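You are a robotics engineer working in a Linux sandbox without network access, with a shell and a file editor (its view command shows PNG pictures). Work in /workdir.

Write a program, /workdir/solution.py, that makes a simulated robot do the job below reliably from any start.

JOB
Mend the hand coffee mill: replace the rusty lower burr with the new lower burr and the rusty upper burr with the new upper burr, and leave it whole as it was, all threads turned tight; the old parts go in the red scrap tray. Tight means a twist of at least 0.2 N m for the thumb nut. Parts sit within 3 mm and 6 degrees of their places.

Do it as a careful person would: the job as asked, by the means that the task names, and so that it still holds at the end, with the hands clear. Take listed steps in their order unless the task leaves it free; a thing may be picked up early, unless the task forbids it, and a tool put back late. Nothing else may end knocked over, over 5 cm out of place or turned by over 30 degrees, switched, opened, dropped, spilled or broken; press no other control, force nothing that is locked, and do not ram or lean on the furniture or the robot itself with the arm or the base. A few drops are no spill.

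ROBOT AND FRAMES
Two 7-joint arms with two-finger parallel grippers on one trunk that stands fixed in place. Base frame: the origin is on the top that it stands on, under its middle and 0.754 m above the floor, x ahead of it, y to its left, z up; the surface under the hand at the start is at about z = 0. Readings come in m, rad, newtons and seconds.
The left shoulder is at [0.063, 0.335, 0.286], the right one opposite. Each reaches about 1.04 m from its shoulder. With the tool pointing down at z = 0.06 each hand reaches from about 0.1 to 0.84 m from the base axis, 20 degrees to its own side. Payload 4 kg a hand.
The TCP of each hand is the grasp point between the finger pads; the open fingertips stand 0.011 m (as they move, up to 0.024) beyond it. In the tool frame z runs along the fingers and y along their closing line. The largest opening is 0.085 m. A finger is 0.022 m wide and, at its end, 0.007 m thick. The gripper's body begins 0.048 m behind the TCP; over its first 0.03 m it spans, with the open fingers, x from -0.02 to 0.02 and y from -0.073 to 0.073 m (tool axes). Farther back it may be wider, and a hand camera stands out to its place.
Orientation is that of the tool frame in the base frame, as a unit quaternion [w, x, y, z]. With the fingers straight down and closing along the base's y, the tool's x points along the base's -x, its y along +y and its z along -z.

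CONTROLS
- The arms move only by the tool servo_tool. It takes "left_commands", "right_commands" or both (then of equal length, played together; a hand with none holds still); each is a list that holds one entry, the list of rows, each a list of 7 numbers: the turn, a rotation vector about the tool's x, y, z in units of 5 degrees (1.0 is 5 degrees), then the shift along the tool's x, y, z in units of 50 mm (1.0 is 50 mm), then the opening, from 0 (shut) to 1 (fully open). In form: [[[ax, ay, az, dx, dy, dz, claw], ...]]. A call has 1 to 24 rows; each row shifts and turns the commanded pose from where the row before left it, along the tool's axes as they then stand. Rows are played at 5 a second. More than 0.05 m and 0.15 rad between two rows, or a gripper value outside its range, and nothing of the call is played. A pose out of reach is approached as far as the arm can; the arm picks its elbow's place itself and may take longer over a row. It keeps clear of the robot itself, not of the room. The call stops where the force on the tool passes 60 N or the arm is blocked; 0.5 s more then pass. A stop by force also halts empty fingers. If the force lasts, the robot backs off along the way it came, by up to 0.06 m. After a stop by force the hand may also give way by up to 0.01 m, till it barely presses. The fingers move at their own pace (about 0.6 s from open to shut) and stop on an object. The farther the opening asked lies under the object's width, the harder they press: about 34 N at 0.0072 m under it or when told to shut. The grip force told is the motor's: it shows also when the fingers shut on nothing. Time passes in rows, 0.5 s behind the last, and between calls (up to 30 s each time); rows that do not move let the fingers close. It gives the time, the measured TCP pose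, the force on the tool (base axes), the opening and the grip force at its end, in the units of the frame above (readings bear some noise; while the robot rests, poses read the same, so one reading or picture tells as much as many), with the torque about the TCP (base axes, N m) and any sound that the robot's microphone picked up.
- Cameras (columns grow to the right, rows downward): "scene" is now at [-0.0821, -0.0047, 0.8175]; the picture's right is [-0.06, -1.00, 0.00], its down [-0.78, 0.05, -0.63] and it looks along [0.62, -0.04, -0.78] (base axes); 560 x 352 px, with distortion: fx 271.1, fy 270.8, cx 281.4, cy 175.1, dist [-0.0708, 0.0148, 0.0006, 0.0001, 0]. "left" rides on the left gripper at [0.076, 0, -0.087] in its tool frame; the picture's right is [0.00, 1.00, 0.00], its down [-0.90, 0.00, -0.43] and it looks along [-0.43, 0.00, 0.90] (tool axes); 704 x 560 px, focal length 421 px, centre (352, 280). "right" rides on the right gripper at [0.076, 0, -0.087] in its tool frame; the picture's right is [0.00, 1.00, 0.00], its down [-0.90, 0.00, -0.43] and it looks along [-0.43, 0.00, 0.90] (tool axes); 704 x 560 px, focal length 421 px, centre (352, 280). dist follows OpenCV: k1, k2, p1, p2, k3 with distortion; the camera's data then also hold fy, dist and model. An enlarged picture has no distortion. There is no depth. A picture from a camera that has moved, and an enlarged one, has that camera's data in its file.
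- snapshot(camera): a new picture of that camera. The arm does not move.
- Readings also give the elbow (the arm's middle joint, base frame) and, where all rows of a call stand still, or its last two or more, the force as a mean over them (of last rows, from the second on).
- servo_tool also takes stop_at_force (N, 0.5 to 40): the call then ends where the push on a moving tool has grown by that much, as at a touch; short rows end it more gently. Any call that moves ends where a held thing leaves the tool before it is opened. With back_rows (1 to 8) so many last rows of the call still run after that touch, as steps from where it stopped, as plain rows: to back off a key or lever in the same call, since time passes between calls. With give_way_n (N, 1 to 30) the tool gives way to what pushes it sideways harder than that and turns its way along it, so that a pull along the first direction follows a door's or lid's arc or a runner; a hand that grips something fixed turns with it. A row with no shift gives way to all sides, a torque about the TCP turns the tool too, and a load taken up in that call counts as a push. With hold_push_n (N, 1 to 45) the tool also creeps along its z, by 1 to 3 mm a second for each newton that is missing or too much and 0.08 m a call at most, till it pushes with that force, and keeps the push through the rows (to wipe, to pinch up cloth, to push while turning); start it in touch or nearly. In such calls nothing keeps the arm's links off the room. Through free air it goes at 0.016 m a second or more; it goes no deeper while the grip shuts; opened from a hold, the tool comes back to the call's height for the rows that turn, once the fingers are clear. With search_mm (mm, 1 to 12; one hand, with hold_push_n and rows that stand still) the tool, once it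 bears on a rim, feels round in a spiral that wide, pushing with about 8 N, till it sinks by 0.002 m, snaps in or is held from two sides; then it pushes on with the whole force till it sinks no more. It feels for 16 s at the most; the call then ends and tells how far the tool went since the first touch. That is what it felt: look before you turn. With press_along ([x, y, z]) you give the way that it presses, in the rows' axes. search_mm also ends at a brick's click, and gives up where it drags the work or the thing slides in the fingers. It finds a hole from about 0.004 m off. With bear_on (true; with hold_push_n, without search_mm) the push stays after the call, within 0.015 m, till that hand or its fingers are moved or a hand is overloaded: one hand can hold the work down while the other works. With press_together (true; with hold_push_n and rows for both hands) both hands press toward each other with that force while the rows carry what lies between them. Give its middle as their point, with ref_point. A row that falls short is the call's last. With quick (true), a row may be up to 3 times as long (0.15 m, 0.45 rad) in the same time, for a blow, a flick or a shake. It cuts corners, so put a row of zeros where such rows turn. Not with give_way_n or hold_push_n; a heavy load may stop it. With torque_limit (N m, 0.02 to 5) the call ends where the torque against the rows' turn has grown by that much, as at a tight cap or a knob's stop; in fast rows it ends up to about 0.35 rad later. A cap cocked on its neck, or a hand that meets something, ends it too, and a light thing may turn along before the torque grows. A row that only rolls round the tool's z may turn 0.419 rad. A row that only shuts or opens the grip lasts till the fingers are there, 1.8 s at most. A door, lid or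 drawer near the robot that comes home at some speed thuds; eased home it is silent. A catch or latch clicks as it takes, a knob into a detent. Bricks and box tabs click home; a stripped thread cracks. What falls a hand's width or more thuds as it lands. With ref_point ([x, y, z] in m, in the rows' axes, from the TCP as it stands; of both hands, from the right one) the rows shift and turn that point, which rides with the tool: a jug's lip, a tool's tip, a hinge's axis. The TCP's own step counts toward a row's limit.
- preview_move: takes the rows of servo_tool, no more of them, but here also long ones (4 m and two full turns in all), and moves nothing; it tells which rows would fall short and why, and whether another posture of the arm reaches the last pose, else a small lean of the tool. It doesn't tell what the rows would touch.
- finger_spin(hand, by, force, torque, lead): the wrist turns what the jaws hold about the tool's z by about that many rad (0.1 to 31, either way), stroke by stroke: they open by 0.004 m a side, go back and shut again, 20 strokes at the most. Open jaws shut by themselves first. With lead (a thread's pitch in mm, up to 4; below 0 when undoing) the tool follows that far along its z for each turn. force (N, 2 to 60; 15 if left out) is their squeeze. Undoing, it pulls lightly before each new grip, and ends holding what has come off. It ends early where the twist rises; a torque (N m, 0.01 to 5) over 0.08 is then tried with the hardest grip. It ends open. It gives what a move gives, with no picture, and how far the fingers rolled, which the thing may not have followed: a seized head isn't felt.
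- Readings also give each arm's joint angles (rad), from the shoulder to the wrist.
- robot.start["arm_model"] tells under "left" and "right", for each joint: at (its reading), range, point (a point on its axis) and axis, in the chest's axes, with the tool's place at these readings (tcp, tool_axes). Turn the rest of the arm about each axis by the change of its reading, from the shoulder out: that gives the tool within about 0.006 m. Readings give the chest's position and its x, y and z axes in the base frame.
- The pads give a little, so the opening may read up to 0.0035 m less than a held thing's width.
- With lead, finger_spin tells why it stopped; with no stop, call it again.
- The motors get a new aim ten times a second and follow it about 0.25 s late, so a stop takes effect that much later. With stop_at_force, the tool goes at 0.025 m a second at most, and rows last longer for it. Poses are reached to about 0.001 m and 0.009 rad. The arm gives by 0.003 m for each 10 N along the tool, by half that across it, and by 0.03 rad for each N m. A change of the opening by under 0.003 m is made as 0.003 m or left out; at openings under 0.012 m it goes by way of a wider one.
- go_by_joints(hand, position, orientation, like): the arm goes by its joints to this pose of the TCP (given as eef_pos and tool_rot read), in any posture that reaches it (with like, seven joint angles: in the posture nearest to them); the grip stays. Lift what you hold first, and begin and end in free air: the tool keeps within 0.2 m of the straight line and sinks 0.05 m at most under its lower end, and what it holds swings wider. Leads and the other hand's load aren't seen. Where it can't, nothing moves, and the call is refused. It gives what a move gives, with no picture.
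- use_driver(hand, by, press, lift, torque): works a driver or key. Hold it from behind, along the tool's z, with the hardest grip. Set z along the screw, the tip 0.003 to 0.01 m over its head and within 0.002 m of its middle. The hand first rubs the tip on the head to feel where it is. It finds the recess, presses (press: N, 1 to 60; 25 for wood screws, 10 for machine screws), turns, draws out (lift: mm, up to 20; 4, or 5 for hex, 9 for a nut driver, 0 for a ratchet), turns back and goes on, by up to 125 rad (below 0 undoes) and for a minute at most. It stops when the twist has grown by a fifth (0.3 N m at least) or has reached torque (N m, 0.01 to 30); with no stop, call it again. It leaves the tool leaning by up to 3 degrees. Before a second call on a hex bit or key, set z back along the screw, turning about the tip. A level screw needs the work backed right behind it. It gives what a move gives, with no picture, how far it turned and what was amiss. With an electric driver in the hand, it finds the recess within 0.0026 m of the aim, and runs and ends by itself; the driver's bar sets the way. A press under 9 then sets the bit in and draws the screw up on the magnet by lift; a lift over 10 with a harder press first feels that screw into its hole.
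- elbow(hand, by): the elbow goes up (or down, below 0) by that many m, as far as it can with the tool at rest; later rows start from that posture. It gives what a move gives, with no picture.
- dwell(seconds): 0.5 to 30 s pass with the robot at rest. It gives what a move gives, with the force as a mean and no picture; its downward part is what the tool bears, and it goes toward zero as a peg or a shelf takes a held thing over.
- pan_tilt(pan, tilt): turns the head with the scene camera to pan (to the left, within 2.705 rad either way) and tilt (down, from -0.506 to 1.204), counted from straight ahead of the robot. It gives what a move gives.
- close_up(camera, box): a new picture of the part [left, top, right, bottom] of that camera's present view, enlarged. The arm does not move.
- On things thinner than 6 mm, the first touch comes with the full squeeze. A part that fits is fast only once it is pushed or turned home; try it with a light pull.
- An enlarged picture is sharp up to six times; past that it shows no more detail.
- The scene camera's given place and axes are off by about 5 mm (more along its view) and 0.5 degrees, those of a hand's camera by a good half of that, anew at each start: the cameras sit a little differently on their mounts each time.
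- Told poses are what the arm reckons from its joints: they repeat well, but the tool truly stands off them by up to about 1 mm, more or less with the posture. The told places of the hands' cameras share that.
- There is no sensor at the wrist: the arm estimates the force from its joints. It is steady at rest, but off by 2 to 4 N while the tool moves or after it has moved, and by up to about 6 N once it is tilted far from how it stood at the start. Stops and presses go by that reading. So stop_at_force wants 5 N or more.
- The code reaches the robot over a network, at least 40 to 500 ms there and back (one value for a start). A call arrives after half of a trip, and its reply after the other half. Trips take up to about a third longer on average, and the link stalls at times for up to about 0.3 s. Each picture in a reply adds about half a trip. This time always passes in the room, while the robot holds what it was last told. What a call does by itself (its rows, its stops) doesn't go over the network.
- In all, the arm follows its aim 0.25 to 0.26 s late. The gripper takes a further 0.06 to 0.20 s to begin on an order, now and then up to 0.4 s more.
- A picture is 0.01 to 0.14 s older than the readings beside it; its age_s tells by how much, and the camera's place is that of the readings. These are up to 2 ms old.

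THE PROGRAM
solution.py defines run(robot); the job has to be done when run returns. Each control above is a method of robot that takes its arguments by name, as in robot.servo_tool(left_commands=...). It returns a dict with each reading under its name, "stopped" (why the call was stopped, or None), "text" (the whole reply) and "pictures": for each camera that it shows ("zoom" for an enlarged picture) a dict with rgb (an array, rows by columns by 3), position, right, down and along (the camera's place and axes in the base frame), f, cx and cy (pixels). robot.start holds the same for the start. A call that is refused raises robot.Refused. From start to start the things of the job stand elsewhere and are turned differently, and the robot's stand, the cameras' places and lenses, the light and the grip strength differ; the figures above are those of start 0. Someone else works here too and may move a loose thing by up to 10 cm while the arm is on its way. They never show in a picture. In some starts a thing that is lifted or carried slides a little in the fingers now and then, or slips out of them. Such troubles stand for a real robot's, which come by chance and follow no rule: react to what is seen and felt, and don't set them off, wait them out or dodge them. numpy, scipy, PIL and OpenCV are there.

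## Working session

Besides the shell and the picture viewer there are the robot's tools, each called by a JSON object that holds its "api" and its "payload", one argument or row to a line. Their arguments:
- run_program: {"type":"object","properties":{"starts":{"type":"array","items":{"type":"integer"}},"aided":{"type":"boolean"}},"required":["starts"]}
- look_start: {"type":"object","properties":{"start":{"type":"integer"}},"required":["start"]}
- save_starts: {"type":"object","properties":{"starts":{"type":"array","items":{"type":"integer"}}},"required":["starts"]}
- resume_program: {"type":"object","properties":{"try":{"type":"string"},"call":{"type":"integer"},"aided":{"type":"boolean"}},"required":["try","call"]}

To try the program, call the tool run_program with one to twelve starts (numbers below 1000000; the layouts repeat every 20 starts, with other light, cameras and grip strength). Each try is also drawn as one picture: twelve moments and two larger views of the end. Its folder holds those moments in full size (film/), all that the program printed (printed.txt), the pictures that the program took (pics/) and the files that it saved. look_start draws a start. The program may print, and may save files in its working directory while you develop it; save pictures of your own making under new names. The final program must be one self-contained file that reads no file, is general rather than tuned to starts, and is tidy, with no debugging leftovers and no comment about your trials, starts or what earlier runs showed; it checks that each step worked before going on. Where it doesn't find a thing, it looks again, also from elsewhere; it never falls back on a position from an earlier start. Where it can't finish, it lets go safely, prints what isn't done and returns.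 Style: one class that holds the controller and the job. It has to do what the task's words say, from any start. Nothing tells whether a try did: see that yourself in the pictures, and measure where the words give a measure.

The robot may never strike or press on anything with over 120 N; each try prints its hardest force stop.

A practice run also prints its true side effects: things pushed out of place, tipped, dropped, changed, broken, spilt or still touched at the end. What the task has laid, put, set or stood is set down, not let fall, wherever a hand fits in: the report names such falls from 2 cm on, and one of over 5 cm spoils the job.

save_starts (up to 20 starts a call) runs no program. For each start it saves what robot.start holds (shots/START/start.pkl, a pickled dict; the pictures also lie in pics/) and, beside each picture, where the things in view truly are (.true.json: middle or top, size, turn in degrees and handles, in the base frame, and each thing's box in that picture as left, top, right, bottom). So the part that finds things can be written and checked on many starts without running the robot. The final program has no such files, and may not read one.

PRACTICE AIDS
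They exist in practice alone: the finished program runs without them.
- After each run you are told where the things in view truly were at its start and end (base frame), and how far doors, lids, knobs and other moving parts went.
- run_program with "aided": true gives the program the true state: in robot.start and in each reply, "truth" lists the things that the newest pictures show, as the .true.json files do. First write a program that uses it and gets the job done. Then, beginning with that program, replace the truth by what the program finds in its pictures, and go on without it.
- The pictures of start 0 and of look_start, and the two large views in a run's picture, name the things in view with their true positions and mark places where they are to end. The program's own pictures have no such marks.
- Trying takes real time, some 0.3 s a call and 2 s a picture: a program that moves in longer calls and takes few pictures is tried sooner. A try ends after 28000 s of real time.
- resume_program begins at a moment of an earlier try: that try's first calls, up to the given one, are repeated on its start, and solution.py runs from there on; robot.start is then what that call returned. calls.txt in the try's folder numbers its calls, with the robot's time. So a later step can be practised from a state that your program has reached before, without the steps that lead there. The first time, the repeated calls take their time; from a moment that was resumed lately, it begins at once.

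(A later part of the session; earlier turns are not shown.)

```bash
cd /workdir; sed -n 850,1260p dev/core.py
```

```text
            places.append(rim - (BOARD_TOP + HOPPER.seat + HOPPER.face[0, 2]) * UP)
        doubt = np.array([0.003] * 3 + [0.3] * 3 + [10.0] * 2)
        system = np.vstack([*slopes, np.diag(0.0005 / doubt)])
        error = np.linalg.lstsq(system, np.concatenate([*places, np.zeros(8)]), rcond=None)[0]
        self.camera_error[hand] = shift(*error[:3]) @ turn(*error[3:6])
        self.note_axis(error[6:])
        self.pose["hopper"] = self.seat("hopper")

    def best_turned(self, views, kind, pose, yaws, slide):
        """The best fit of a shape whose yaw is not known."""
        fits = [self.fit(views, kind, pose @ turn(z=yaw), slide, spin=5.0) for yaw in yaws]
        pose, support = max(fits, key=lambda fit: fit[1])
        if support < 0.3:
            raise RuntimeError("the mill and its board could not be made out")
        return pose

    def measure_crank(self, hand):
        """The yaw of the crank under the thumb nut."""
        seat = self.seat("crank")
        self.travel(hand, self.viewpoint(hand, seat[:3, 3], HEADING[hand], 25, 0.26))
        view = self.close_up(hand, apply(seat, ring(60, 12)[:, 0]))
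        yaw = yaw_of(self.best_turned([view], CRANK_ARM, seat, range(0, 360, 4), 0.0015))
        self.pose["crank"] = seat @ turn(z=yaw)
        return yaw

    def survey(self):
        """Find the mill, calibrate both cameras on it, and find all else on the bench."""
        views = []
        for hand, attitudes in (
                ("left", ((0, 50), (30, 0), (-90, 0), (-90, 50))),
                ("right", ((-70, 0), (160, 0), (45, 0), (70, 50)))):
            self.stand_by(OTHER[hand])
            views.append(self.search(hand, "hopper"))
            self.calibrate(hand, attitudes)
        self.height_doubt = 0.0008
        self.board = self.best_turned(views, BOARD, self.seat("base"), range(-20, 21, 5), 0.03)
        case = self.best_turned(views, CASE, self.seat("base"), range(-45, 45, 5), 0.003)
        self.pose["base"] = self.seat("base") @ turn(z=yaw_of(case))
        self.crank_yaw = self.measure_crank("right")
        for name in ("new lower burr", "new upper burr"):
            self.search("right", name)
        return True

    # -------------------------------------------------------------- planning

    def obstacles(self, name):
        """Points of all other things, of the space under the mill's overhangs, which a hand
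        cannot enter from above, and of a fence round the unseen space before the trunk."""
        near = apply(self.board, BOARD.bulk)[:, 0].min() - 0.08
        fence = [(near, y, 0.28) for y in np.arange(-0.26, 0.27, 0.04)]
        tall = np.vstack([fence, *(self.bulk(part)[::4] for part in self.things_at("mill"))])
        return np.vstack([*(tall * (1, 1, k) for k in np.arange(0.1, 1.05, 0.1)),
                          *(self.bulk(other)[::2] for other in self.pose if other != name)])

    def clearance(self, tool, opening, obstacles):
        """Room round the hand; less than none where it would cut into a thing, board or table."""
        low, high = self.hand_boxes(opening)
        x, y, z = apply(inv(tool), obstacles).T[:, None] - (low + high).T[:, :, None] / 2
        u, v, w = (high - low).T[:, :, None] / 2
        room = np.maximum(np.maximum(abs(x) - u, abs(y) - v), abs(z) - w).min()
        grid = np.stack(np.meshgrid(*[np.linspace(0, 1, 4)] * 3), -1).reshape(-1, 1, 3)
        points = apply(tool, low + grid * (high - low))
        ground = BOARD_TOP * (norm(self.beyond_board(points), axis=-1) < 0.003)
        return min(room, 0.015) + 3 * min((points[..., 2] - ground).min(), 0)

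    def strain(self, hand, tool):
        """How far a pose is beyond what the arm reaches with ease."""
        wrist = self.from_shoulder(hand, apply(tool, -WRIST_TO_TCP * UP))
        span = np.clip(norm(wrist), 0.28, 0.7)
        droop = np.arccos((span ** 2 + FOREARM ** 2 - UPPER_ARM ** 2) / (2 * span * FOREARM))
        hinge = np.cross(UP, wrist)
        forearm = Rotation.from_rotvec(droop * hinge / norm(hinge)).apply(wrist / norm(wrist))
        x, y, z = forearm @ tool[:3, :3]
        bend, roll = np.arctan2(np.hypot(x, y), z), abs(np.arctan2(y, x))
        return abs(norm(wrist) - span) + 0.1 * max(0, bend - 1.9, roll - 2.88)

    def ease(self, hand, tool, opening, obstacles):
        return self.clearance(tool, opening, obstacles) - self.strain(hand, tool)

    def best_grip(self, hand, name):
        """The tool pose that takes a part most easily; later attempts favour other sides.

        For a part that lies hemmed in it can be a makeshift: tilted or turned about.
        """
        kind, pose = self.shape[name], self.pose[name]
        favoured = HEADING[hand] * min(1, 1.6 - 0.3 * self.attempt)
        if len(kind.yaws) > 1:
            grips = [(pose @ kind.grip, 0), (pose @ kind.grip @ turn(z=180), MAKESHIFT_COST)]
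        else:
            grips = [(pose @ turn(z=yaw - yaw_of(pose)) @ kind.grip, 0.00002 * abs(yaw - favoured))
                     for yaw in (HEADING[hand], *range(-130, 131, 10))]
        if self.place[name] == "mill":
            return grips[0][0]
        pinch = shift(z=fingertip(kind.width) - 0.007)
        grips += [(shift(z=0.002) @ grip @ pinch @ turn(y=tilt) @ inv(pinch), cost + MAKESHIFT_COST)
                  for grip, cost in grips for tilt in (-25, 25)]
        obstacles = self.obstacles(name)
        merits = [self.ease(hand, grip, kind.opening, obstacles) - cost for grip, cost in grips]
        return grips[np.argmax(merits)][0]

    def hover(self, hand, name):
        """The pose over a part from which it is measured and then taken."""
        grip = self.best_grip(hand, name)
        lowest = self.safe_height() if self.upset or self.place[name] == "mill" else 0
        return shift(z=max(0.06, lowest - grip[2, 3])) @ grip

    def destination(self, hand, name, goal):
        """The pose in which the held part is to be put down."""
        kind = self.shape[name]
        upright = turn(z=self.crank_yaw if kind is CRANK else HEADING[hand])
        if goal == "mill":
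            seat = self.seat(name)
            if kind is HOPPER:
                seat[:2, 3] = (seat + self.pose["housing"])[:2, 3] / 2
            return seat @ upright @ turn(y=kind.sag)
        if goal == "tray":
            tray = self.pose["tray"]
            tray = tray @ turn(z=180 * (abs(wrap(yaw_of(tray) - HEADING[hand])) > 90))
            taken = sum((inv(tray) @ self.pose[part])[0, 3] for part in self.things_at("tray"))
            return tray @ shift(-0.034 if taken > 0 else 0.034, 0, TRAY_FLOOR + 0.006) @ turn(y=13)
        yaws = range(0, 360, 45) if self.upset else [0]
        return self.free_spot(hand, name, [upright @ turn(z=yaw) for yaw in yaws])

    def free_spot(self, hand, name, attitudes):
        """A pose on the board where the held part and all loose ones are easy to take."""
        kind, obstacles = self.shape[name], self.obstacles(name)
        plan = cKDTree(obstacles[:, :2])
        wish = self.pose["base"][:3, 3] + (-0.08, kind.aside * SIDE[hand], 0)
        grips = [(self.best_grip(hand, other), SHAPES[other].opening)
                 for other in self.things_at("bench") if other != "tray"]
        filled = [Delaunay(self.bulk(other)[:, :2]) for other in self.pose if other != name]
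        spots = [shift(*wish + (x, y, 0))
                 for x in np.arange(-0.04, 0.19, 0.02) for y in np.arange(-0.16, 0.17, 0.02)]
        spots = [s for s in spots if all(area.find_simplex(s[:2, 3]) < 0 for area in filled)]

        def room(pose):
            outline = apply(pose, kind.bulk)
            return (min(plan.query(outline[:, :2])[0].min(), 0.022)
                    - 2 * norm(self.beyond_board(outline, 0.008), axis=1).max()
                    - 0.05 * norm(pose[:3, 3] - wish))

        def merit(pose):
            return (room(pose) + sum(self.clearance(*grip, apply(pose, kind.bulk)) for grip in grips)
                    + min(self.ease(hand, tool, kind.opening, obstacles[::3])
                          for tool in (self.carrying(pose), pose @ kind.grip)))
        roomy = [pose for turned in attitudes
                 for pose in sorted((spot @ turned for spot in spots), key=room)[-40:]]
        return max(roomy, key=merit)

    def carrying(self, pose):
        """The tool pose that brings the held part into that pose."""
        return pose @ inv(self.held.pose)

    def stand_off(self, pose):
        """The pose from which the camera sees a destination past the held part."""
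        tool = self.carrying(pose @ shift(-SHAPES[self.held.name].back))
        return shift(z=self.safe_height() - tool[2, 3]) @ tool

    # -------------------------------------------------------------- handling

    def close_in(self, hand, name):
        """Bring the open fingers down round a part."""
        grip = self.best_grip(hand, name)
        drop = (self.hover(hand, name) - grip)[2, 3] - 0.015
        self.travel(hand, shift(z=drop) @ grip)
        self.feel(hand, (grip - self.aim[hand])[2, 3], [drop - 0.008])
        if (self.tool(hand) - grip)[2, 3] > 0.004:
            raise RuntimeError(f"the fingers met something above the {name}")
        return grip

    def grip(self, hand, name):
        self.fingers(hand, 0.0)
        if abs(self.width(hand) - self.shape[name].width) > 0.0036:
            raise RuntimeError(f"the fingers did not close on the {name}")

    def take(self, hand, name):
        """Grip and lift a part. A toppled one is to be put down a quarter turn nearer upright,
        one in a makeshift grip as it lay, but where there is more room."""
        kind, part = self.shape[name], SHAPES[name]
        grip = self.close_in(hand, name)
        hold = inv(grip) @ self.pose[name]
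        if len(kind.yaws) == 1:
            hold = hold @ turn(z=yaw_of(inv(kind.grip @ hold)))
        if self.place[name] == "mill" and name == "thumb nut":
            self.unscrew(hand)
            grip = self.tool(hand)
        else:
            self.grip(hand, name)
        if norm(turn_of(kind.grip @ hold)) > 10:
            self.upset = True
        elif kind.lean > 90:
            self.shape[name] = fallen(part, part.midway, *part.rests[0][1:])
        else:
            self.shape[name] = part
        x, _, z = (inv(self.tool(hand)) @ grip)[:3, 3]
        pose = shift(x, 0, z) @ hold @ kind.lying @ inv(self.shape[name].lying)
        self.held = SimpleNamespace(hand=hand, name=name, pose=pose)
        self.place[name] = "hand"
        self.follow_held(hand)
        self.lift(hand)

    def lift(self, hand):
        """Raise the held part off the bench, or up and off the shaft."""
        name = self.held.name
        on_shaft = self.off_axis(self.pose[name]) < ON_SHAFT
        rise = (SHAFT_TOP + 0.008 if on_shaft else BOARD_TOP + 0.03) - self.pose[name][2, 3]
        if rise > 0 and not self.feel(hand, rise, force=16):
            self.let_go(hand)
            raise RuntimeError(f"the {name} caught on something")

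    def let_go(self, hand, room=None):
        kind = self.shape[self.held.name]
        self.note_release()
        self.fingers(hand, self.width(hand) + (room or kind.opening - kind.width))

    def measure_hold(self, hand):
        """See how the part really sits in the fingers; tell whether that is about as it was."""
        name = self.held.name
        kind, before = self.shape[name], self.bulk(name)
        view = self.close_up(hand, before)
        view.load = None
        for doubts in ((0.002, 0.001, 1.5), (0.008, 0.008, 10.0)):
            pose, support = self.fit([view], kind, self.pose[name], *doubts)
            if support > 0.55:
                self.held.pose = inv(view.tool) @ pose
                self.pose[name] = pose
                return norm(self.bulk(name) - before, axis=1).max() < 0.006
        return False

    def lower(self, hand, level, ledges=()):
        """Lower the held part until it bears; give how far it stays above the level."""
        name = self.held.name
        height = self.pose[name][2, 3]
        self.feel(hand, level - 0.003 - height, [z - height for z in (level, *ledges)], force=6)
        return self.pose[name][2, 3] - level

    def set_down(self, hand, pose, room=None):
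        self.travel(hand, shift(z=0.05) @ self.carrying(pose))
        if self.lower(hand, pose[2, 3]) > (0.02 if self.upset else 0.004):
            raise RuntimeError(f"something is in the way of the {self.held.name}")
        self.let_go(hand, room)
        self.move(hand, shift(z=0.04) @ self.aim[hand])

    def thread_on(self, hand, pose):
        """Lower the held part over the shaft onto its seat, feeling for the way where it catches.

        Just before the fit gets close, the arm's sideways error is made up for.
        """
        name = self.held.name
        self.travel(hand, shift(z=SHAFT_TOP + 0.014 - pose[2, 3]) @ self.carrying(pose))
        entry = SHAFT_TOP + 0.005 if SHAPES[name].snug else pose[2, 3] + 0.014
        if self.feel(hand, entry - self.pose[name][2, 3]):
            self.move(hand, shift(*(pose - self.pose[name])[:2, 3], -0.001) @ self.aim[hand])
        ledges = SHAFT_TOP, SHAFT_SHOULDER, pose[2, 3] + 0.008
        for catches in range(5):
            if self.lower(hand, pose[2, 3], ledges) < 0.004:
                self.let_go(hand)
                return
            if catches:
                down = self.aim[hand][:3, :3].T @ -UP
                self.play(hand, [self.aim[hand]] * 3,
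                          hold_push_n=6, search_mm=4, press_along=down.tolist())
                self.aim[hand] = self.tool(hand)
            else:
                self.measure_hold(hand)
        raise RuntimeError(f"the {name} did not go onto its seat")

    def put(self, hand, name, goal):
        def lookout():
            return self.stand_off(self.destination(hand, name, goal))
        if goal == "bench":
            self.travel(hand, self.raised(hand, lookout()))
            self.review(self.snapshot(hand))
        else:
            self.find(hand, "tray" if goal == "tray" else self.landmark(), lookout)
        if not self.measure_hold(hand) and goal == "mill" and self.attempt < ATTEMPTS / 2:
            raise RuntimeError(f"the {name} has shifted in the fingers")
        pose = self.destination(hand, name, goal)
        if goal == "mill":
            self.thread_on(hand, pose)
        else:
            self.set_down(hand, pose, room=0.005 if goal == "tray" else None)

    # --------------------------------------------------------- the thumb nut

    def stroke(self, hand, start, end, **options):
        """Take a new grip on the nut at one heading and turn it to the other."""
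        self.fingers(hand, NUT.opening)
        self.roll(hand, self.heading(hand, self.aim[hand]) - start)
        self.grip(hand, "thumb nut")
        free = self.roll(hand, start - end, THREAD_PITCH, **options)
        self.nut_gap += THREAD_PITCH * (self.heading(hand, self.tool(hand)) - start) / 360
        self.nut_gap = float(np.clip(self.nut_gap, 0, THREAD_LENGTH))
        return free

    def unscrew(self, hand):
        """Undo the nut until a light pull lifts it."""
        for _ in range(12):
            self.stroke(hand, *STROKE)
            before = self.aim[hand]
            if self.nut_gap == THREAD_LENGTH:
                if self.feel(hand, 0.006, [0.003]):
                    return
                self.move(hand, before)
        raise RuntimeError("the thumb nut does not come off")

    def bears(self, hand, twist):
        """Turn the nut on slowly and let go; tell whether it bore that twist."""
        self.reading = self.robot.finger_spin(
            hand=hand, by=1.5, force=30, torque=twist, lead=THREAD_PITCH / MM)
        self.aim[hand], self.opening[hand] = self.tool(hand), NUT.opening
        return "torque asked for" in self.reading["text"]

    def tighten(self, hand):
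        """Run the nut down its thread in long strokes and turn it tight."""
        self.close_in(hand, "thumb nut")
        for _ in range(10):
            stopped = not self.stroke(hand, *STROKE[::-1], torque_limit=0.3)
            if (stopped or not self.nut_gap) and all(self.bears(hand, twist) for twist in TWISTS):
                return
        raise RuntimeError("the thumb nut does not get tight")

    # --------------------------------------------------------------- the job

    def crank_askew(self):
        return wrap(yaw_of(self.pose["crank"]) - self.crank_yaw)

    def misfit(self, name):
        """How far a part on the mill is from where it should be put, as a share of the tolerance."""
        askew = self.crank_askew() if name == "crank" else 0
        return max(self.off_axis(self.pose[name]) / PLACE_TOLERANCE, abs(askew) / YAW_TOLERANCE)

    def back_off(self, hand):
        """After a mishap, take the hand straight up from whatever it was doing."""
        if self.held:
            self.lift(hand)
            return
        if self.opening[hand] == 0:
            self.fingers(hand, self.width(hand) + 0.01)
        self.feel(hand, 0.04, force=16)

    def bring(self, hand, name, goal):
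        """Tell whether a part is seen on the mill, in the tray or on the bench; else take it there."""
        if not self.held:
            self.stand_by(OTHER[hand])
            if hand == "left" and "tray" not in self.pose:
                self.search(hand, "tray")
            if self.upset and (self.place[name] != "mill" or self.attempt % 4 == 3):
                self.examine(hand, name)
            self.upset = self.shape[name] is not SHAPES[name]
            self.opening[hand] = self.shape[name].opening
            if not self.upset:
                self.find(hand, name, lambda: self.hover(hand, name))
                strictness = min(0.9, 0.35 + 0.15 * self.attempt)
                if self.place[name] == goal and (goal != "mill" or self.misfit(name) < strictness):
                    return True
            self.take(hand, name)
        self.put(hand, name, "bench" if self.upset else goal)
        return False

    def fasten(self, hand):
        """Tighten the thumb nut, and see how far that has dragged the crank along."""
        if not self.bring(hand, "thumb nut", "mill"):
            return False
        self.tighten(hand)
        self.measure_crank(hand)
        return True

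    def withdraw(self):
        """Put down what is still held and take the hands clear."""
        if self.held:
            self.put(self.held.hand, self.held.name, "bench")
        for hand in (self.busy, OTHER[self.busy]):
            self.stand_by(hand)
        return True

    def persist(self, action, *details):
        """Repeat an action until it tells that it is done, backing off after each mishap."""
        for self.attempt in range(ATTEMPTS):
            try:
                if self.mishap:
                    self.mishap = False
                    self.back_off(self.busy)
                if action(*details):
                    return True
            except (RuntimeError, self.robot.Refused) as error:
                self.mishap = self.upset = True
                print(f"Mishap: {error}.")
        return False

    def mend(self):
        moves = [(f"bring the {name} to the {goal}", self.bring, hand, name, goal)
                 for hand, name, goal in STEPS]
        fastening = ("tighten the thumb nut", self.fasten, "right")
        plan = [("find the mill and the new burrs", self.survey), *moves, fastening]
        resets = 0
        while plan and resets < 3 and self.persist(*plan[0][1:]):
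            del plan[0]
            if not plan and self.misfit("hopper") > 1:
                plan, resets = [*moves[:2], *moves[-3:], fastening], resets + 1
            elif not plan and self.misfit("crank") > 0.8:
                plan, resets = [moves[0], *moves[-2:], fastening], resets + 1
        undone = [step[0] for step in plan]
        if not self.persist(self.withdraw):
            undone.append("take the hands clear")
        print(f"Not done: {'; '.join(undone)}." if undone else "The mill is mended.")


def run(robot):
    MillMender(robot).mend()
```

```bash
cd /workdir; cat dev/tail.py; cat dev/ed.py; cat dev/off.py
```

```text
# ======================= development logging =======================
import time as _time, traceback as _tb, pickle as _pk, sys as _sys
np.set_printoptions(precision=1, suppress=True, linewidth=250)


_print, _log = print, open("log.txt", "w")


def print(*a):
    _print(*a, file=_log, flush=True)
    if not str(a[0]).startswith((" ", "STEP", "CALIB")):
        _print(" ".join(map(str, a))[-260:])


class Proxy:
    def __init__(s, r):
        s.r, s.start, s.Refused, s.n, s.truth, s.t0 = r, r.start, r.Refused, 0, {}, _time.time()

    def __getattr__(s, k):
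        def call(**kw):
            o = getattr(s.r, k)(**kw); s.n += 1
            if k in ("snapshot", "close_up"):
                s.truth = {t["name"]: t for t in o.get("truth") or []}
            if k == "dwell":
                print(f"  [{s.n}] dwell F", o["right_contact_force"], "T", o["right_wrist_torque"])
            return o
        return call


TRUE = {"base": "coffee mill base", "housing": "burr housing", "hopper": "bean hopper", "crank": "mill crank", "tray": "red scrap tray"}


def P(p):
    return f"{p[:3, 3] * 1000} lean {lean_of(p):.1f} yaw {yaw_of(p):.1f}"


class Dev(MillMender):
    def true(s, name):
        t = s.robot.truth.get(TRUE.get(name, name)) or next((v for k, v in s.robot.truth.items() if name in k), None)
        return f" TRUE {t.get('centre')} {t.get('foot_top_z')} yaw {t.get('yaw')} tilt {t.get('tilt')}" if t else ""

    def play(s, hand, poses, **o):
        try:
            return super().play(hand, poses, **o)
        finally:
            s.log(hand, poses[-1])

    def swing(s, hand, goal):
        try:
            return super().swing(hand, goal)
        finally:
            s.log(hand, goal)

    def log(s, hand, goal):
        l, t = s.reading, s.tool(hand)
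        f = _sys._getframe(2)
        print(f"  [{s.robot.n}] t{l.get('time')} rt{int(_time.time() - s.robot.t0)} {hand[0]} {f.f_back.f_code.co_name}.{f.f_code.co_name}", t[:3, 3] * 1000, f"h{s.heading(hand, t):.1f}", "e", (t - goal)[:3, 3] * 1000,
              turn_of(t @ inv(goal)), "F", l[hand + "_contact_force"], "Tz", l[hand + "_wrist_torque"][2], "w", l[hand + "_gripper_width"], "j", np.array(l[hand + "_joint angles"]), "el", np.array(l[hand + "_elbow"]) * 100,
              [x[:150] for x in l["text"].split("\n") if not x.startswith(("left_", "right_", "chest", "head", "time", "left j", "right j"))] or "")

    def view_of(s, hand, picture):
        v = super().view_of(hand, picture)
        v.n = s.robot.n
        VIEWS[v.n] = {k: x for k, x in vars(v).items() if k != "image"}
        VIEWS[v.n]["truth"] = s.robot.truth
        return v

    def fit(s, views, kind, guess, *a, **k):
        pose, sup = super().fit(views, kind, guess, *a, **k)
        if kind.hulls:
            s.cands.append((round(sup, 2), kind.lean, round(yaw_of(pose))))
            return pose, sup
        name = next((n for n, x in SHAPES.items() if x is kind), "board")
        FITS.append(([v.n for v in views], name, guess.copy(), a, k, pose.copy(), sup, dict(s.camera_error), views[0].load is None))
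        if name != "board":
            extra = f" col {s.coloured(views[0], kind, pose):.2f}" + (f" teeth {s.teeth(views[0], pose @ shift(z=0.012)):.4f}" if "burr" in name else "")
            print(f" FIT [{views[0].n}] {name} sup {sup:.2f}{extra} {P(pose)} moved {(pose - guess)[:3, 3] * 1000}" + s.true(name))
        return pose, sup

    cands = []

    def how_it_lies(s, views, name, rests):
        s.cands = []
        t = _time.process_time()
        r = super().how_it_lies(views, name, rests)
        best = {}
        for c in sorted(s.cands):
            best[c[1]] = c
        LIES.append(([v.n for v in views], name, dict(s.camera_error)))
        print(f"LIES [{views[0].n}] {name} {r} {s.shape[name].lean} {P(s.pose[name])} {list(best.values())} cpu {_time.process_time() - t:.0f}" + s.true(name))
        return r

    def abuse(s, hand, name, mode, rng):
        """Test rig: pick a part off the bench and let it go tilted."""
        part = SHAPES[name]
        s.stand_by(OTHER[hand])
        pinch = {"thumb nut": ((0, 0, 14), 28, 5.5), "hopper": ((0, -42.8, 52), 4.5, 5), "housing": ((0, 0, 71), 54, 11)}.get(name, ((0, 0, 17.5), 55, 11))
        if mode == "flip" and name not in ("crank", "hopper"):
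            s.shape[name], s.upset = fallen(part, *part.rests[-1]), True
            for _ in range(2):
                s.opening[hand] = s.shape[name].opening
                s.take(hand, name)
                s.put(hand, name, "bench")
            print("DROPPED", name, "mirrored")
            return
        if name == "crank":
            drop = turn(x=rng.choice([-50, 50])) @ attitude(0, 0)
        elif mode == "flip" or name == "thumb nut":
            s.shape[name] = fallen(part, 0, *pinch)
            drop = attitude(0, 100 if mode == "flip" else 48)
        else:
            drop = attitude(0, 55 if name == "hopper" else -39)
        s.opening[hand] = s.shape[name].opening
        s.take(hand, name)
        at = s.bulk(name).mean(0)
        obstacles = s.obstacles(name)
        for _ in range(500):
            tool = turn(z=rng.uniform(-180, 180)) @ drop
            pts = apply(tool @ s.held.pose, np.vstack(part.pieces))
            tool = shift(*at[:2] - pts.mean(0)[:2] + rng.uniform(-0.03, 0.03, 2), BOARD_TOP + 0.003 - pts[:, 2].min()) @ tool
            while s.clearance(tool, s.width(hand) + 0.02, np.array([[5.0, 5, 5]])) < 0.0149:
                tool = shift(z=0.005) @ tool
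            if mode == "flip":
                tool = shift(z=0.03) @ tool
            pts = apply(tool @ s.held.pose, np.vstack(part.pieces))
            if s.ease(hand, tool, 0.06, obstacles) > 0.0145 and cKDTree(obstacles[:, :2]).query(pts[:, :2])[0].min() > 0.012:
                break
        else:
            print("NO DROP POSE")
            return
        s.travel(hand, tool)
        s.let_go(hand, 0.02)
        print("DROPPED", name, mode, P(tool))

    def torture(s, skip=0):
        rng = np.random.default_rng(int(s.robot.start["pictures"]["scene"]["rgb"].sum()))
        s.persist(s.survey)
        for hand, name in [step[:2] for step in STEPS[:4]] + [("right", str(rng.choice(["new lower burr", "new upper burr"])))]:
            if not s.persist(s.bring, hand, name, "bench"):
                return
            try:
                s.abuse(hand, name, str(rng.choice(["side", "flip"], p=[0.3, 0.7] if "burr" in name else [0.55, 0.45])), rng)
            except (RuntimeError, s.robot.Refused) as error:
                print("ABUSE FAILED", error)
                s.shape[name] = SHAPES[name]
            s.mishap = s.upset = True
            print("RECOVERED", name, s.persist(s.bring, hand, name, "bench"), s.true(name))
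            if s.held or s.upset:
                return

    def rig(s, hand, name, goal, action):
        try:
            action()
        except (RuntimeError, s.robot.Refused) as error:
            print("ABUSE FAILED", error)
        s.mishap = s.upset = True
        print("RECOVERED", name, s.persist(s.bring, hand, name, goal), s.true(name))

    def torture2(s):
        rng = np.random.default_rng(int(s.robot.start["pictures"]["scene"]["rgb"].sum()))
        s.persist(s.survey)

        def makeshift():
            globals().update(MAKESHIFT_COST=-0.001)
            s.attempt = int(rng.integers(0, 8))
            try:
                s.find(hand, name, lambda: s.hover(hand, name))
                s.take(hand, name)
            finally:
                globals().update(MAKESHIFT_COST=0.012)
            print("MAKESHIFT", name, s.upset, P(s.tool(hand)))

        def by_mill():
            s.take(hand, name)
            a = rng.uniform(-0.04, 0.04)
            s.set_down(hand, shift(*s.pose["base"][:3, 3] + (a, -0.102, 0)) @ turn(z=-90))

        def invert():
            s.abuse(hand, name, "side", rng)
            s.back_off(hand)
            s.examine(hand, name)
            kind = s.shape[name]
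            if kind.lean != 80:
                return
            side = 90 if kind.lying[1, 0] > 0 else -90
            s.shape[name], s.upset = fallen(CRANK, 80, (-83, 0, 32), 26, 6.5, 45, side), True
            s.opening[hand] = 0.04
            s.take(hand, name)
            s.shape[name] = fallen(CRANK, 175, (-83, 0, 32), 26, 6.5, -50, side)
            s.held.pose = s.held.pose @ inv(s.shape[name].lying)
            s.put(hand, name, "bench")

        def cock():
            s.fingers(hand, 0.004)
            a = rng.uniform(0, 6.3)
            s.travel(hand, shift(*s.seat(name)[:3, 3] + (0.044 * np.cos(a), 0.044 * np.sin(a), 0.09)) @ attitude(-90, 0))
            s.feel(hand, -0.026, force=5)

        hand, name = "right", "thumb nut"
        s.persist(s.bring, hand, name, "bench")
        s.rig(hand, name, "bench", by_mill)
        s.rig(hand, name, "bench", lambda: s.take(hand, name))
        s.rig(hand, name, "bench", makeshift)
        name = "crank"
        s.persist(s.bring, hand, name, "bench")
        s.rig(hand, name, "bench", makeshift)
        s.rig(hand, name, "bench", invert)
        hand, name = "left", "hopper"
        s.persist(s.bring, hand, name, "mill")
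        s.rig(hand, name, "mill", cock)
        s.persist(s.bring, hand, name, "bench")
        s.rig(hand, name, "bench", makeshift)
        hand, name = "right", "new lower burr"
        s.persist(s.bring, hand, name, "bench")
        s.rig(hand, name, "bench", makeshift)
        s.rig(hand, name, "bench", lambda: s.abuse(hand, name, "flip", rng))

    def best_turned(s, views, kind, *a):
        n = len(FITS); p = super().best_turned(views, kind, *a)
        print(" TURNED", FITS[-1][1], P(p), sorted({(round(f[6], 2), round(yaw_of(f[5]))) for f in FITS[n:]})[::-1][:5])
        return p

    def calibrate(s, hand, *a):
        super().calibrate(hand, *a)
        e = s.camera_error[hand]
        print("CALIB", hand, e[:3, 3] * 1000, np.round(turn_of(e), 2).tolist(), "mill", P(s.pose["base"]), s.true("hopper"))

    def bears(s, hand, twist):
        r = super().bears(hand, twist)
        text = [x[:70] for x in s.reading["text"].split("\n") if x.startswith(("fingers", "stopped"))]
        if "truth" in s.robot.start:
            s.snapshot(hand)
        print("TWIST", twist, r, text, "gap", round(s.nut_gap * 1000, 2), [(s.robot.truth.get(k) or {}).get("yaw") for k in ("thumb nut", "mill crank")])
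        return r

    def misfit(s, name):
        r = super().misfit(name)
        print(" MISFIT", name, round(r, 2), "axis", P(s.pose["base"]))
        return r

    def persist(s, action, *a):
        print("STEP", action.__name__, a, "call", s.robot.n, "cpu", round(_time.process_time()))
        STATES[s.robot.n] = _pk.dumps({k: v for k, v in vars(s).items() if k not in ("robot", "reading", "first_view", "last_view", "shape")})
        return super().persist(action, *a)


VIEWS, FITS, STATES, LIES = {}, [], {}, []


def run(robot):
    m = Dev(Proxy(robot))
    try:
        MODE
    except Exception:
        print("ABORT", _tb.format_exc())
    STATES["lies"] = LIES
    _pk.dump((VIEWS, FITS, STATES), open("log.pkl", "wb"))
class Ed:
    def __init__(s,f='/workdir/dev/core.py'): s.f=f; s.s=open(f).read()
    def rep(s,old,new):
        assert s.s.count(old)==1,(s.s.count(old),old)
        s.s=s.s.replace(old,new)
    def between(s,x,y,new):
        assert s.s.count(x)==1,(s.s.count(x),x)
        i=s.s.index(x); j=s.s.index(y,i); s.s=s.s[:i]+new+s.s[j:]
    def save(s): open(s.f,'w').write(s.s)
import sys,json,pickle,time
sys.path.insert(0,'/workdir/dev')
from core import *
import core
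from rect import load
np.set_printoptions(precision=2,suppress=True,linewidth=200)
class Fake:
    start=pickle.load(open('/workdir/shots/0/start.pkl','rb'))
    class Refused(Exception): pass
m=MillMender(Fake())
MOUNT={}
for h in SIDE:
    v=m.view_of(h,Fake.start['pictures'][h]); MOUNT[h]=inv(v.tool)@v.told
def V(f,h,w=0.085):
    c=load(f) if isinstance(f,str) else f
    v=m.view_of(h,c); v.tool=v.told@inv(MOUNT[h]); v.opening=w; v.rgb=c['rgb']; return v
def draw(v,items,txt=''):
    im=(255*(v.rgb/255)**0.7).astype(np.uint8)[:,:,::-1].copy()
    for kind,pose in items:
        P=apply(pose,kind.edges[:,0]); F=kind.edges[:,2]@pose[:3,:3].T
        ok=m.in_sight(v,P)&(((m.camera(v)[:3,3]-P)*F).sum(1)>0.005)
        for p in m.project(v,P[ok]): cv2.circle(im,(int(p[0]*8),int(p[1]*8)),14,(0,255,0),-1,cv2.LINE_AA,3)
    cv2.putText(im,txt,(5,25),0,0.8,(0,0,255),2)
    return im
def sheet(ims,n,sc,out='/tmp/a.png'):
    ims=[cv2.resize(i,(int(704*sc),int(560*sc)),interpolation=cv2.INTER_AREA) for i in ims]
    ims+=[ims[0]*0]*(-len(ims)%n)
    cv2.imwrite(out,np.vstack([np.hstack(ims[i:i+n]) for i in range(0,len(ims),n)]))
import glob,os
class Run:
    def __init__(s,d):
        s.d='/workdir/runs/'+d; s.views,s.fits,s.states=pickle.load(open(s.d+'/log.pkl','rb'))
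        fs=sorted(f[:-4] for f in glob.glob(s.d+'/pics/*.png') if not os.path.basename(f).startswith('000'))
        s.file=dict(zip(sorted(k for k in s.views if k),fs))
    def view(s,n):
        c=load(s.file[n]); v=m.view_of('left',c); vars(v).update(s.views[n]); v.rgb=c['rgb']
        f=[f for f in s.fits if max(f[0])>=n]; m.camera_error=dict((f[0] if f else s.fits[-1])[7])
        return v
    def show(s,ns,n=5,sc=0.55):
        ims=[]
        for k in ns:
            v=s.view(k); F=[f for f in s.fits if f[0]==[k]]
            if F:
                f=max(F,key=lambda f:f[6])
                if f[8]: v.load=None
                ims.append(draw(v,[(SHAPES.get(f[1],CRANK),f[5])],f'{k} {f[1]} {f[6]:.2f}'))
            else: ims.append(draw(v,[],str(k)))
        sheet(ims,n,sc); return ims
```

```bash
cd /workdir; grep -n -E "^(STEP|LIES|Mishap|RECOV|DROPPED|ABUSE|MAKESHIFT)" runs/018_start61/log.txt | cut -c1-220 | tail -50; echo; awk '/\[5(2[0-9]|3[0-9]|4[0-9])\]/' runs/018_start61/log.txt | cut -c1-330 | head -50
```

```text
393:LIES [244] crank False 0 [ 385.9 -462.1  313.6] lean 54.9 yaw 70.1 [(0.46, 0, 119), (0.47, 80, 91), (0.44, 160, -42)] cpu 13 TRUE [0.371, -0.502, 0.29] [0.234, 0.346] yaw -110.0 tilt 57
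396:LIES [248] crank False 0 [ 409.9 -484.9  314.1] lean 55.2 yaw 70.0 [(0.43, 0, 119), (0.43, 80, -87), (0.6, 160, 22)] cpu 12 TRUE [0.395, -0.525, 0.29] [0.234, 0.346] yaw -110.0 tilt 57
400:LIES [256] crank False 0 [ 388.1 -338.   313.6] lean 55.1 yaw 69.8 [(0.65, 0, -88), (0.43, 80, 111), (0.45, 160, 34)] cpu 14 TRUE [0.373, -0.378, 0.289] [0.233, 0.345] yaw -110.0 tilt 57
403:LIES [260] crank False 0 [ 292.2 -396.6  313.6] lean 54.8 yaw 70.2 [(0.45, 0, 134), (0.46, 80, -143), (0.5, 160, -27)] cpu 16 TRUE [0.278, -0.437, 0.29] [0.234, 0.346] yaw -110.0 tilt 57
406:LIES [264] crank False 0 [ 385.9 -312.7  314. ] lean 55.1 yaw 70.2 [(0.44, 0, -175), (0.55, 80, 92), (0.64, 160, 24)] cpu 15 TRUE [0.372, -0.353, 0.29] [0.234, 0.346] yaw -110.0 tilt 57
410:LIES [268] crank False 0 [ 436.  -599.1  314.1] lean 54.7 yaw 69.9 [(0.38, 0, -12), (0.41, 80, -113), (0.33, 160, 136)] cpu 15 TRUE [0.421, -0.639, 0.29] [0.234, 0.346] yaw -110.0 tilt 57
413:LIES [274] crank False 0 [ 350.8 -311.1  313.9] lean 54.7 yaw 70.0 [(0.43, 0, -179), (0.64, 80, -179), (0.39, 160, 9)] cpu 17 TRUE [0.336, -0.351, 0.29] [0.234, 0.346] yaw -110.0 tilt 57
417:LIES [280] crank False 0 [ 423.9 -580.1  313.6] lean 55.0 yaw 70.2 [(0.47, 0, 160), (0.53, 80, -131), (0.43, 160, -9)] cpu 15 TRUE [0.409, -0.62, 0.289] [0.233, 0.345] yaw -110.0 tilt 57
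420:LIES [284] crank False 0 [ 449.7 -577.5  314.5] lean 55.0 yaw 69.9 [(0.44, 80, -178), (0.44, 160, -14), (0.53, 0, 149)] cpu 10 TRUE [0.435, -0.617, 0.29] [0.234, 0.346] yaw -110.0 tilt 58
423:LIES [288] crank False 0 [ 477.4 -581.   313.9] lean 54.9 yaw 69.9 [(0.49, 0, 6), (0.48, 80, -130), (0.6, 160, 21)] cpu 14 TRUE [0.463, -0.621, 0.29] [0.234, 0.346] yaw -110.0 tilt 57
427:LIES [292] crank False 0 [ 444.7 -601.7  314.2] lean 55.2 yaw 70.2 [(0.45, 0, 1), (0.49, 80, -128), (0.35, 160, 127)] cpu 16 TRUE [0.43, -0.642, 0.29] [0.234, 0.346] yaw -110.0 tilt 58
431:LIES [297] crank False 0 [ 489.  -603.9  314.9] lean 55.1 yaw 70.0 [(0.46, 0, 3), (0.45, 80, -43), (0.35, 160, -5)] cpu 14 TRUE [0.474, -0.644, 0.29] [0.234, 0.346] yaw -110.0 tilt 58
435:LIES [305] crank False 0 [ 423.9 -460.5  314.3] lean 55.1 yaw 70.2 [(0.43, 0, 116), (0.42, 80, 95), (0.37, 160, 164)] cpu 13 TRUE [0.409, -0.501, 0.29] [0.234, 0.346] yaw -110.0 tilt 58
438:LIES [309] crank False 0 [ 438.4 -438.3  314.6] lean 55.0 yaw 70.2 [(0.31, 0, 167), (0.4, 80, -97), (0.29, 160, -16)] cpu 14 TRUE [0.424, -0.478, 0.29] [0.234, 0.346] yaw -110.0 tilt 57
441:LIES [313] crank False 0 [ 385.  -455.3  313.2] lean 54.9 yaw 69.9 [(0.44, 0, -2), (0.49, 80, 92), (0.46, 160, 124)] cpu 10 TRUE [0.37, -0.496, 0.29] [0.234, 0.346] yaw -110.0 tilt 58
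444:LIES [317] crank False 0 [ 452.4 -471.3  313.7] lean 54.9 yaw 70.1 [(0.34, 0, 124), (0.48, 80, -170), (0.62, 160, 117)] cpu 12 TRUE [0.438, -0.512, 0.289] [0.233, 0.345] yaw -110.0 tilt 58
447:LIES [321] crank False 0 [ 389.9 -386.9  313.7] lean 54.9 yaw 70.1 [(0.35, 0, -77), (0.39, 80, 31), (0.35, 160, 128)] cpu 13 TRUE [0.375, -0.427, 0.289] [0.233, 0.345] yaw -110.0 tilt 58
451:LIES [329] crank False 0 [ 398.6 -460.1  313.5] lean 54.9 yaw 70.0 [(0.51, 0, -42), (0.43, 80, 93), (0.43, 160, 15)] cpu 13 TRUE [0.384, -0.5, 0.289] [0.233, 0.345] yaw -110.0 tilt 58
454:LIES [333] crank False 0 [ 372.5 -455.9  313.9] lean 54.9 yaw 70.1 [(0.39, 0, 113), (0.49, 80, 93), (0.34, 160, -18)] cpu 14 TRUE [0.358, -0.496, 0.289] [0.233, 0.346] yaw -110.0 tilt 58
457:LIES [337] crank False 0 [ 460.5 -477.9  313.5] lean 55.3 yaw 70.0 [(0.46, 0, 9), (0.44, 80, -90), (0.45, 160, -3)] cpu 14 TRUE [0.446, -0.518, 0.289] [0.233, 0.345] yaw -110.0 tilt 58
460:LIES [341] crank False 0 [ 516.2 -382.8  314.1] lean 55.0 yaw 69.8 [(0.3, 0, 158), (0.5, 80, -86), (0.53, 160, 1)] cpu 13 TRUE [0.502, -0.423, 0.289] [0.233, 0.346] yaw -111.0 tilt 58
463:LIES [345] crank False 0 [ 542.6 -381.7  313.2] lean 54.8 yaw 70.0 [(0.39, 0, -4), (0.48, 80, 78), (0.46, 160, -17)] cpu 14 TRUE [0.528, -0.422, 0.289] [0.233, 0.345] yaw -110.0 tilt 58
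464:ABUSE FAILED the crank is nowhere to be seen
465:STEP bring ('right', 'crank', 'bench') call 347 cpu 426
476:LIES [365] crank True 0 [ 473.8 -310.2   12.7] lean 2.0 yaw -89.6 [(0.64, 0, -90), (0.44, 80, 88), (0.41, 160, -15)] cpu 4 TRUE [0.475, -0.266, 0.033] [0.009, 0.057] yaw 90.0 tilt 2
480:RECOVERED crank True  TRUE [0.475, -0.266, 0.033] [0.009, 0.057] yaw 90.0 tilt 2
481:STEP bring ('left', 'hopper', 'mill') call 373 cpu 436
511:STEP bring ('left', 'hopper', 'mill') call 390 cpu 438
570:RECOVERED hopper True  TRUE [0.556, -0.03, 0.191] [0.164, 0.218] yaw 89.0 tilt 0
571:STEP bring ('left', 'hopper', 'bench') call 410 cpu 440
637:ABUSE FAILED the hopper could not be measured
638:STEP bring ('left', 'hopper', 'bench') call 480 cpu 444
643:LIES [487] hopper True 0 [475.6 119.8  11.7] lean 0.2 yaw 0.0 [(0.83, 0, 0), (0.32, 54, 99), (0.47, 180, 0)] cpu 9 TRUE [0.475, 0.12, 0.039] [0.012, 0.066] yaw 88.0 tilt 0
647:RECOVERED hopper True  TRUE [0.475, 0.12, 0.039] [0.012, 0.066] yaw 88.0 tilt 0
648:STEP bring ('right', 'new lower burr', 'bench') call 493 cpu 454
664:MAKESHIFT new lower burr True [ 677.4 -279.2   70.2] lean 160.7 yaw -130.7
665:STEP bring ('right', 'new lower burr', 'bench') call 506 cpu 455
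678:LIES [521] new lower burr True 0 [ 573.4 -219.6   11.9] lean 1.6 yaw 0.0 [(0.35, 90, 153), (0.81, 0, 0), (0.81, 180, 0)] cpu 3 TRUE [0.575, -0.22, 0.019] [0.012, 0.025] yaw -12.0 tilt 0
682:RECOVERED new lower burr True  TRUE [0.575, -0.22, 0.019] [0.012, 0.025] yaw -12.0 tilt 0
699:ABUSE FAILED the right hand did not get where it should
700:STEP bring ('right', 'new lower burr', 'bench') call 553 cpu 467
706:LIES [559] new lower burr True 90 [ 586.4 -229.9   11.4] lean 0.3 yaw 70.1 [(0.74, 90, -110), (0.66, 0, 0), (0.66, 180, 0)] cpu 3 TRUE [0.588, -0.231, 0.04] [0.01, 0.07] yaw 160.0 tilt 90
724:LIES [590] new lower burr True 90 [ 533.9 -220.9   13.7] lean 0.5 yaw -64.7 [(0.69, 90, -65), (0.83, 180, 0)] cpu 3 TRUE [0.536, -0.22, 0.04] [0.011, 0.069] yaw 25.0 tilt 90
742:LIES [621] new lower burr True 180 [ 573.3 -220.    12.8] lean 1.5 yaw 0.0 [(0.3, 90, -129), (0.75, 180, 0), (0.77, 0, 0)] cpu 3 TRUE [0.575, -0.22, 0.019] [0.012, 0.025] yaw -153.0 tilt 180
745:Mishap: the right hand did not get where it should.
750:LIES [634] new lower burr True 180 [ 573.4 -219.9   11.8] lean 0.6 yaw 0.0 [(0.36, 90, 159), (0.78, 180, 0), (0.78, 0, 0)] cpu 5 TRUE [0.575, -0.22, 0.019] [0.012, 0.025] yaw -153.0 tilt 180
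754:Mishap: the fingers met something above the new lower burr.
760:LIES [649] new lower burr True 180 [ 573.4 -219.7   11.9] lean 0.7 yaw 0.0 [(0.31, 90, 156), (0.78, 0, 0), (0.79, 180, 0)] cpu 5 TRUE [0.575, -0.22, 0.019] [0.012, 0.025] yaw -153.0 tilt 180
764:Mishap: the fingers met something above the new lower burr.
765:RECOVERED new lower burr False  TRUE [0.575, -0.22, 0.019] [0.012, 0.025] yaw -153.0 tilt 180

  [520] t1420.8 rt2891 r travel.move [ 566.2 -247.2  375.7] h70.3 e [-0.2 -0.5  0.3] [-0.2  0.2  0.3] F [-0.9, -1.8, 0.2] Tz 0.21 w 0.0748 j [-0.2  0.4 -0.1  1.3 -0.4  1.4  1.3] el [ 20.9 -36.   67.8] 
  [522] t1424.0 rt2896 r look_at.travel [ 504.5 -416.6  311.6] h70.0 e [-0.1  0.  -0.1] [-0.3  0.2 -0. ] F [0.0, -1.5, 1.4] Tz 0.22 w 0.0748 j [-0.9  0.6 -0.3  1.6 -0.8  1.5  2.1] el [ 18.7 -50.7  64.6] 
LIES [521] new lower burr True 0 [ 573.4 -219.6   11.9] lean 1.6 yaw 0.0 [(0.35, 90, 153), (0.81, 0, 0), (0.81, 180, 0)] cpu 3 TRUE [0.575, -0.22, 0.019] [0.012, 0.025] yaw -12.0 tilt 0
  [524] t1429.6 rt2906 r find.travel [ 573.7 -225.5  309.9] h89.7 e [ 0.   0.1 -0.1] [ 0.2  0.2 -0.3] F [-0.2, -1.2, 0.4] Tz 0.17 w 0.0748 j [-0.4  0.6 -0.4  1.3 -0.6  1.4  1.9] el [ 28.2 -44.2  62.5] 
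  [525] t1431.2 rt2908 r travel.move [ 573.6 -225.5   95.3] h90.2 e [-0.1  0.1  0.2] [ 0.4 -0.1  0.2] F [-0.1, -0.2, 1.5] Tz 0.27 w 0.0748 j [-0.4  1.  -0.3  1.5 -0.7  1.   2.2] el [ 36.6 -48.3  53. ] 
 FIT [526] new lower burr sup 0.86 col 1.00 teeth 0.0394 [ 575.  -219.9   11.5] lean 0.0 yaw 0.0 moved [ 1.7 -0.3 -0.5] TRUE [0.575, -0.22, 0.019] [0.012, 0.025] yaw -12.0 tilt 0
  [527] t1433.5 rt2911 r travel.move [ 573.2 -225.8  310.6] h90.0 e [-0.5 -0.2  0.6] [-0.1 -0.2  0. ] F [2.9, -1.6, -0.4] Tz 0.56 w 0.0688 j [-0.4  0.6 -0.4  1.3 -0.6  1.4  1.9] el [ 28.1 -44.1  62.6] 
  [531] t1445.1 rt2926 r close_in.travel [ 578.5 -224.9  310.2] h-50.2 e [-0.2 -0.6  0.2] [-0.   0.2 -0.2] F [-0.3, -2.5, -0.1] Tz -0.01 w 0.0688 j [-0.1  0.8 -0.4  0.8 -0.1  1.8 -1. ] el [ 35.7 -37.5  58.1] 
  [532] t1446.4 rt2927 r travel.move [ 578.7 -224.8  294.7] h-49.9 e [-0.  -0.5 -0.3] [0.1 0.  0.1] F [-0.9, -1.3, 0.3] Tz 0.27 w 0.0688 j [-0.2  0.9 -0.4  0.7 -0.3  2.  -1. ] el [ 39.3 -40.   53.3] 
  [535] t1460.0 rt2942 r close_in.feel [ 579.6 -224.7   37.6] h-50.0 e [ 0.9 -0.4  1.9] [ 0.1 -0.   0. ] F [-0.2, -1.9, -0.4] Tz 0.17 w 0.0688 j [-0.2  1.2 -0.3  1.  -0.2  1.5 -0.8] el [ 44.2 -41.8  43.8] 
  [536] t1461.5 rt2946 r grip.fingers [ 579.5 -224.8   37.5] h-49.9 e [ 0.8 -0.5  1.8] [0.1 0.  0.1] F [0.0, -1.5, -0.4] Tz 0.19 w 0.0556 j [-0.2  1.2 -0.3  1.  -0.2  1.5 -0.8] el [ 44.2 -41.8  43.8] 
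  [537] t1463.2 rt2950 r lift.feel [ 579.5 -224.8   61.6] h-49.9 e [ 0.8 -0.5  1.7] [ 0.1 -0.1  0.1] F [-0.2, -1.5, -2.8] Tz 0.02 w 0.0556 j [-0.2  1.2 -0.4  1.  -0.2  1.5 -0.8] el [ 43.6 -41.7  45.3] 
  [538] t1467.4 rt2959 r travel.move [ 578.8 -224.5  311.2] h-49.9 e [ 0.1 -0.2  1.2] [-0.1  0.3  0.1] F [-0.4, -0.3, -2.9] Tz 0.13 w 0.0556 j [-0.1  0.8 -0.3  0.8 -0.2  1.8 -1. ] el [ 35.8 -37.2  58. ] 
  [542] t1479.5 rt2981 r put.travel [ 560.4 -390.3  310.4] h70.0 e [ 0.4 -0.4  0.4] [-0.2  0.  -0. ] F [1.3, -2.4, -1.6] Tz 0.35 w 0.0556 j [-0.8  0.6 -0.3  1.4 -0.7  1.4  1.9] el [ 21.5 -49.9  63.9] 
  [545] t1483.3 rt2990 r travel.move [ 607.4 -258.1  310.7] h69.9 e [-0.1  0.2  0.2] [-0.  -0.  -0.1] F [0.1, -1.2, -1.7] Tz 0.16 w 0.0556 j [-0.6  0.6 -0.4  1.5 -0.7  1.1  1.8] el [ 24.3 -45.2  64.5] 
  [546] t1485.5 rt2994 r travel.move [ 607.8 -258.6   97.1] h69.8 e [ 0.3 -0.3 -0.8] [ 0.   0.  -0.2] F [-1.3, -3.4, -2.2] Tz 0.31 w 0.0556 j [-0.6  0.9 -0.4  1.7 -0.8  0.7  2.2] el [ 33.4 -51.9  54.3] 
  [547] t1489.4 rt3003 r lower.feel [ 607.7 -258.6   46.6] h69.8 e [ 0.2 -0.3  0.9] [ 0.2 -0.1 -0.2] F [0.1, -1.0, 3.3] Tz 0.17 w 0.0556 j [-0.6  1.  -0.5  1.7 -0.9  0.7  2.3] el [ 35.4 -53.8  50.3] ["stopped in row 14 (right hand): the force on the tool changed by as much as was asked; the commanded pose now lies on the row's l
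  [548] t1490.7 rt3008 r let_go.fingers [ 607.5 -258.5   46.4] h69.8 e [ 0.  -0.2 -0.2] [ 0.2 -0.1 -0.2] F [0.2, -0.8, 2.9] Tz 0.19 w 0.0701 j [-0.6  1.  -0.5  1.7 -0.9  0.7  2.3] el [ 35.4 -53.8  50.3] 
  [549] t1491.5 rt3011 r set_down.move [ 607.8 -258.9   87.2] h69.9 e [ 0.3 -0.6  0.6] [-0.  -0.  -0.1] F [0.6, -3.7, 1.6] Tz 0.32 w 0.0701 j [-0.6  0.9 -0.5  1.7 -0.8  0.7  2.2] el [ 33.8 -52.5  53.5] 
```

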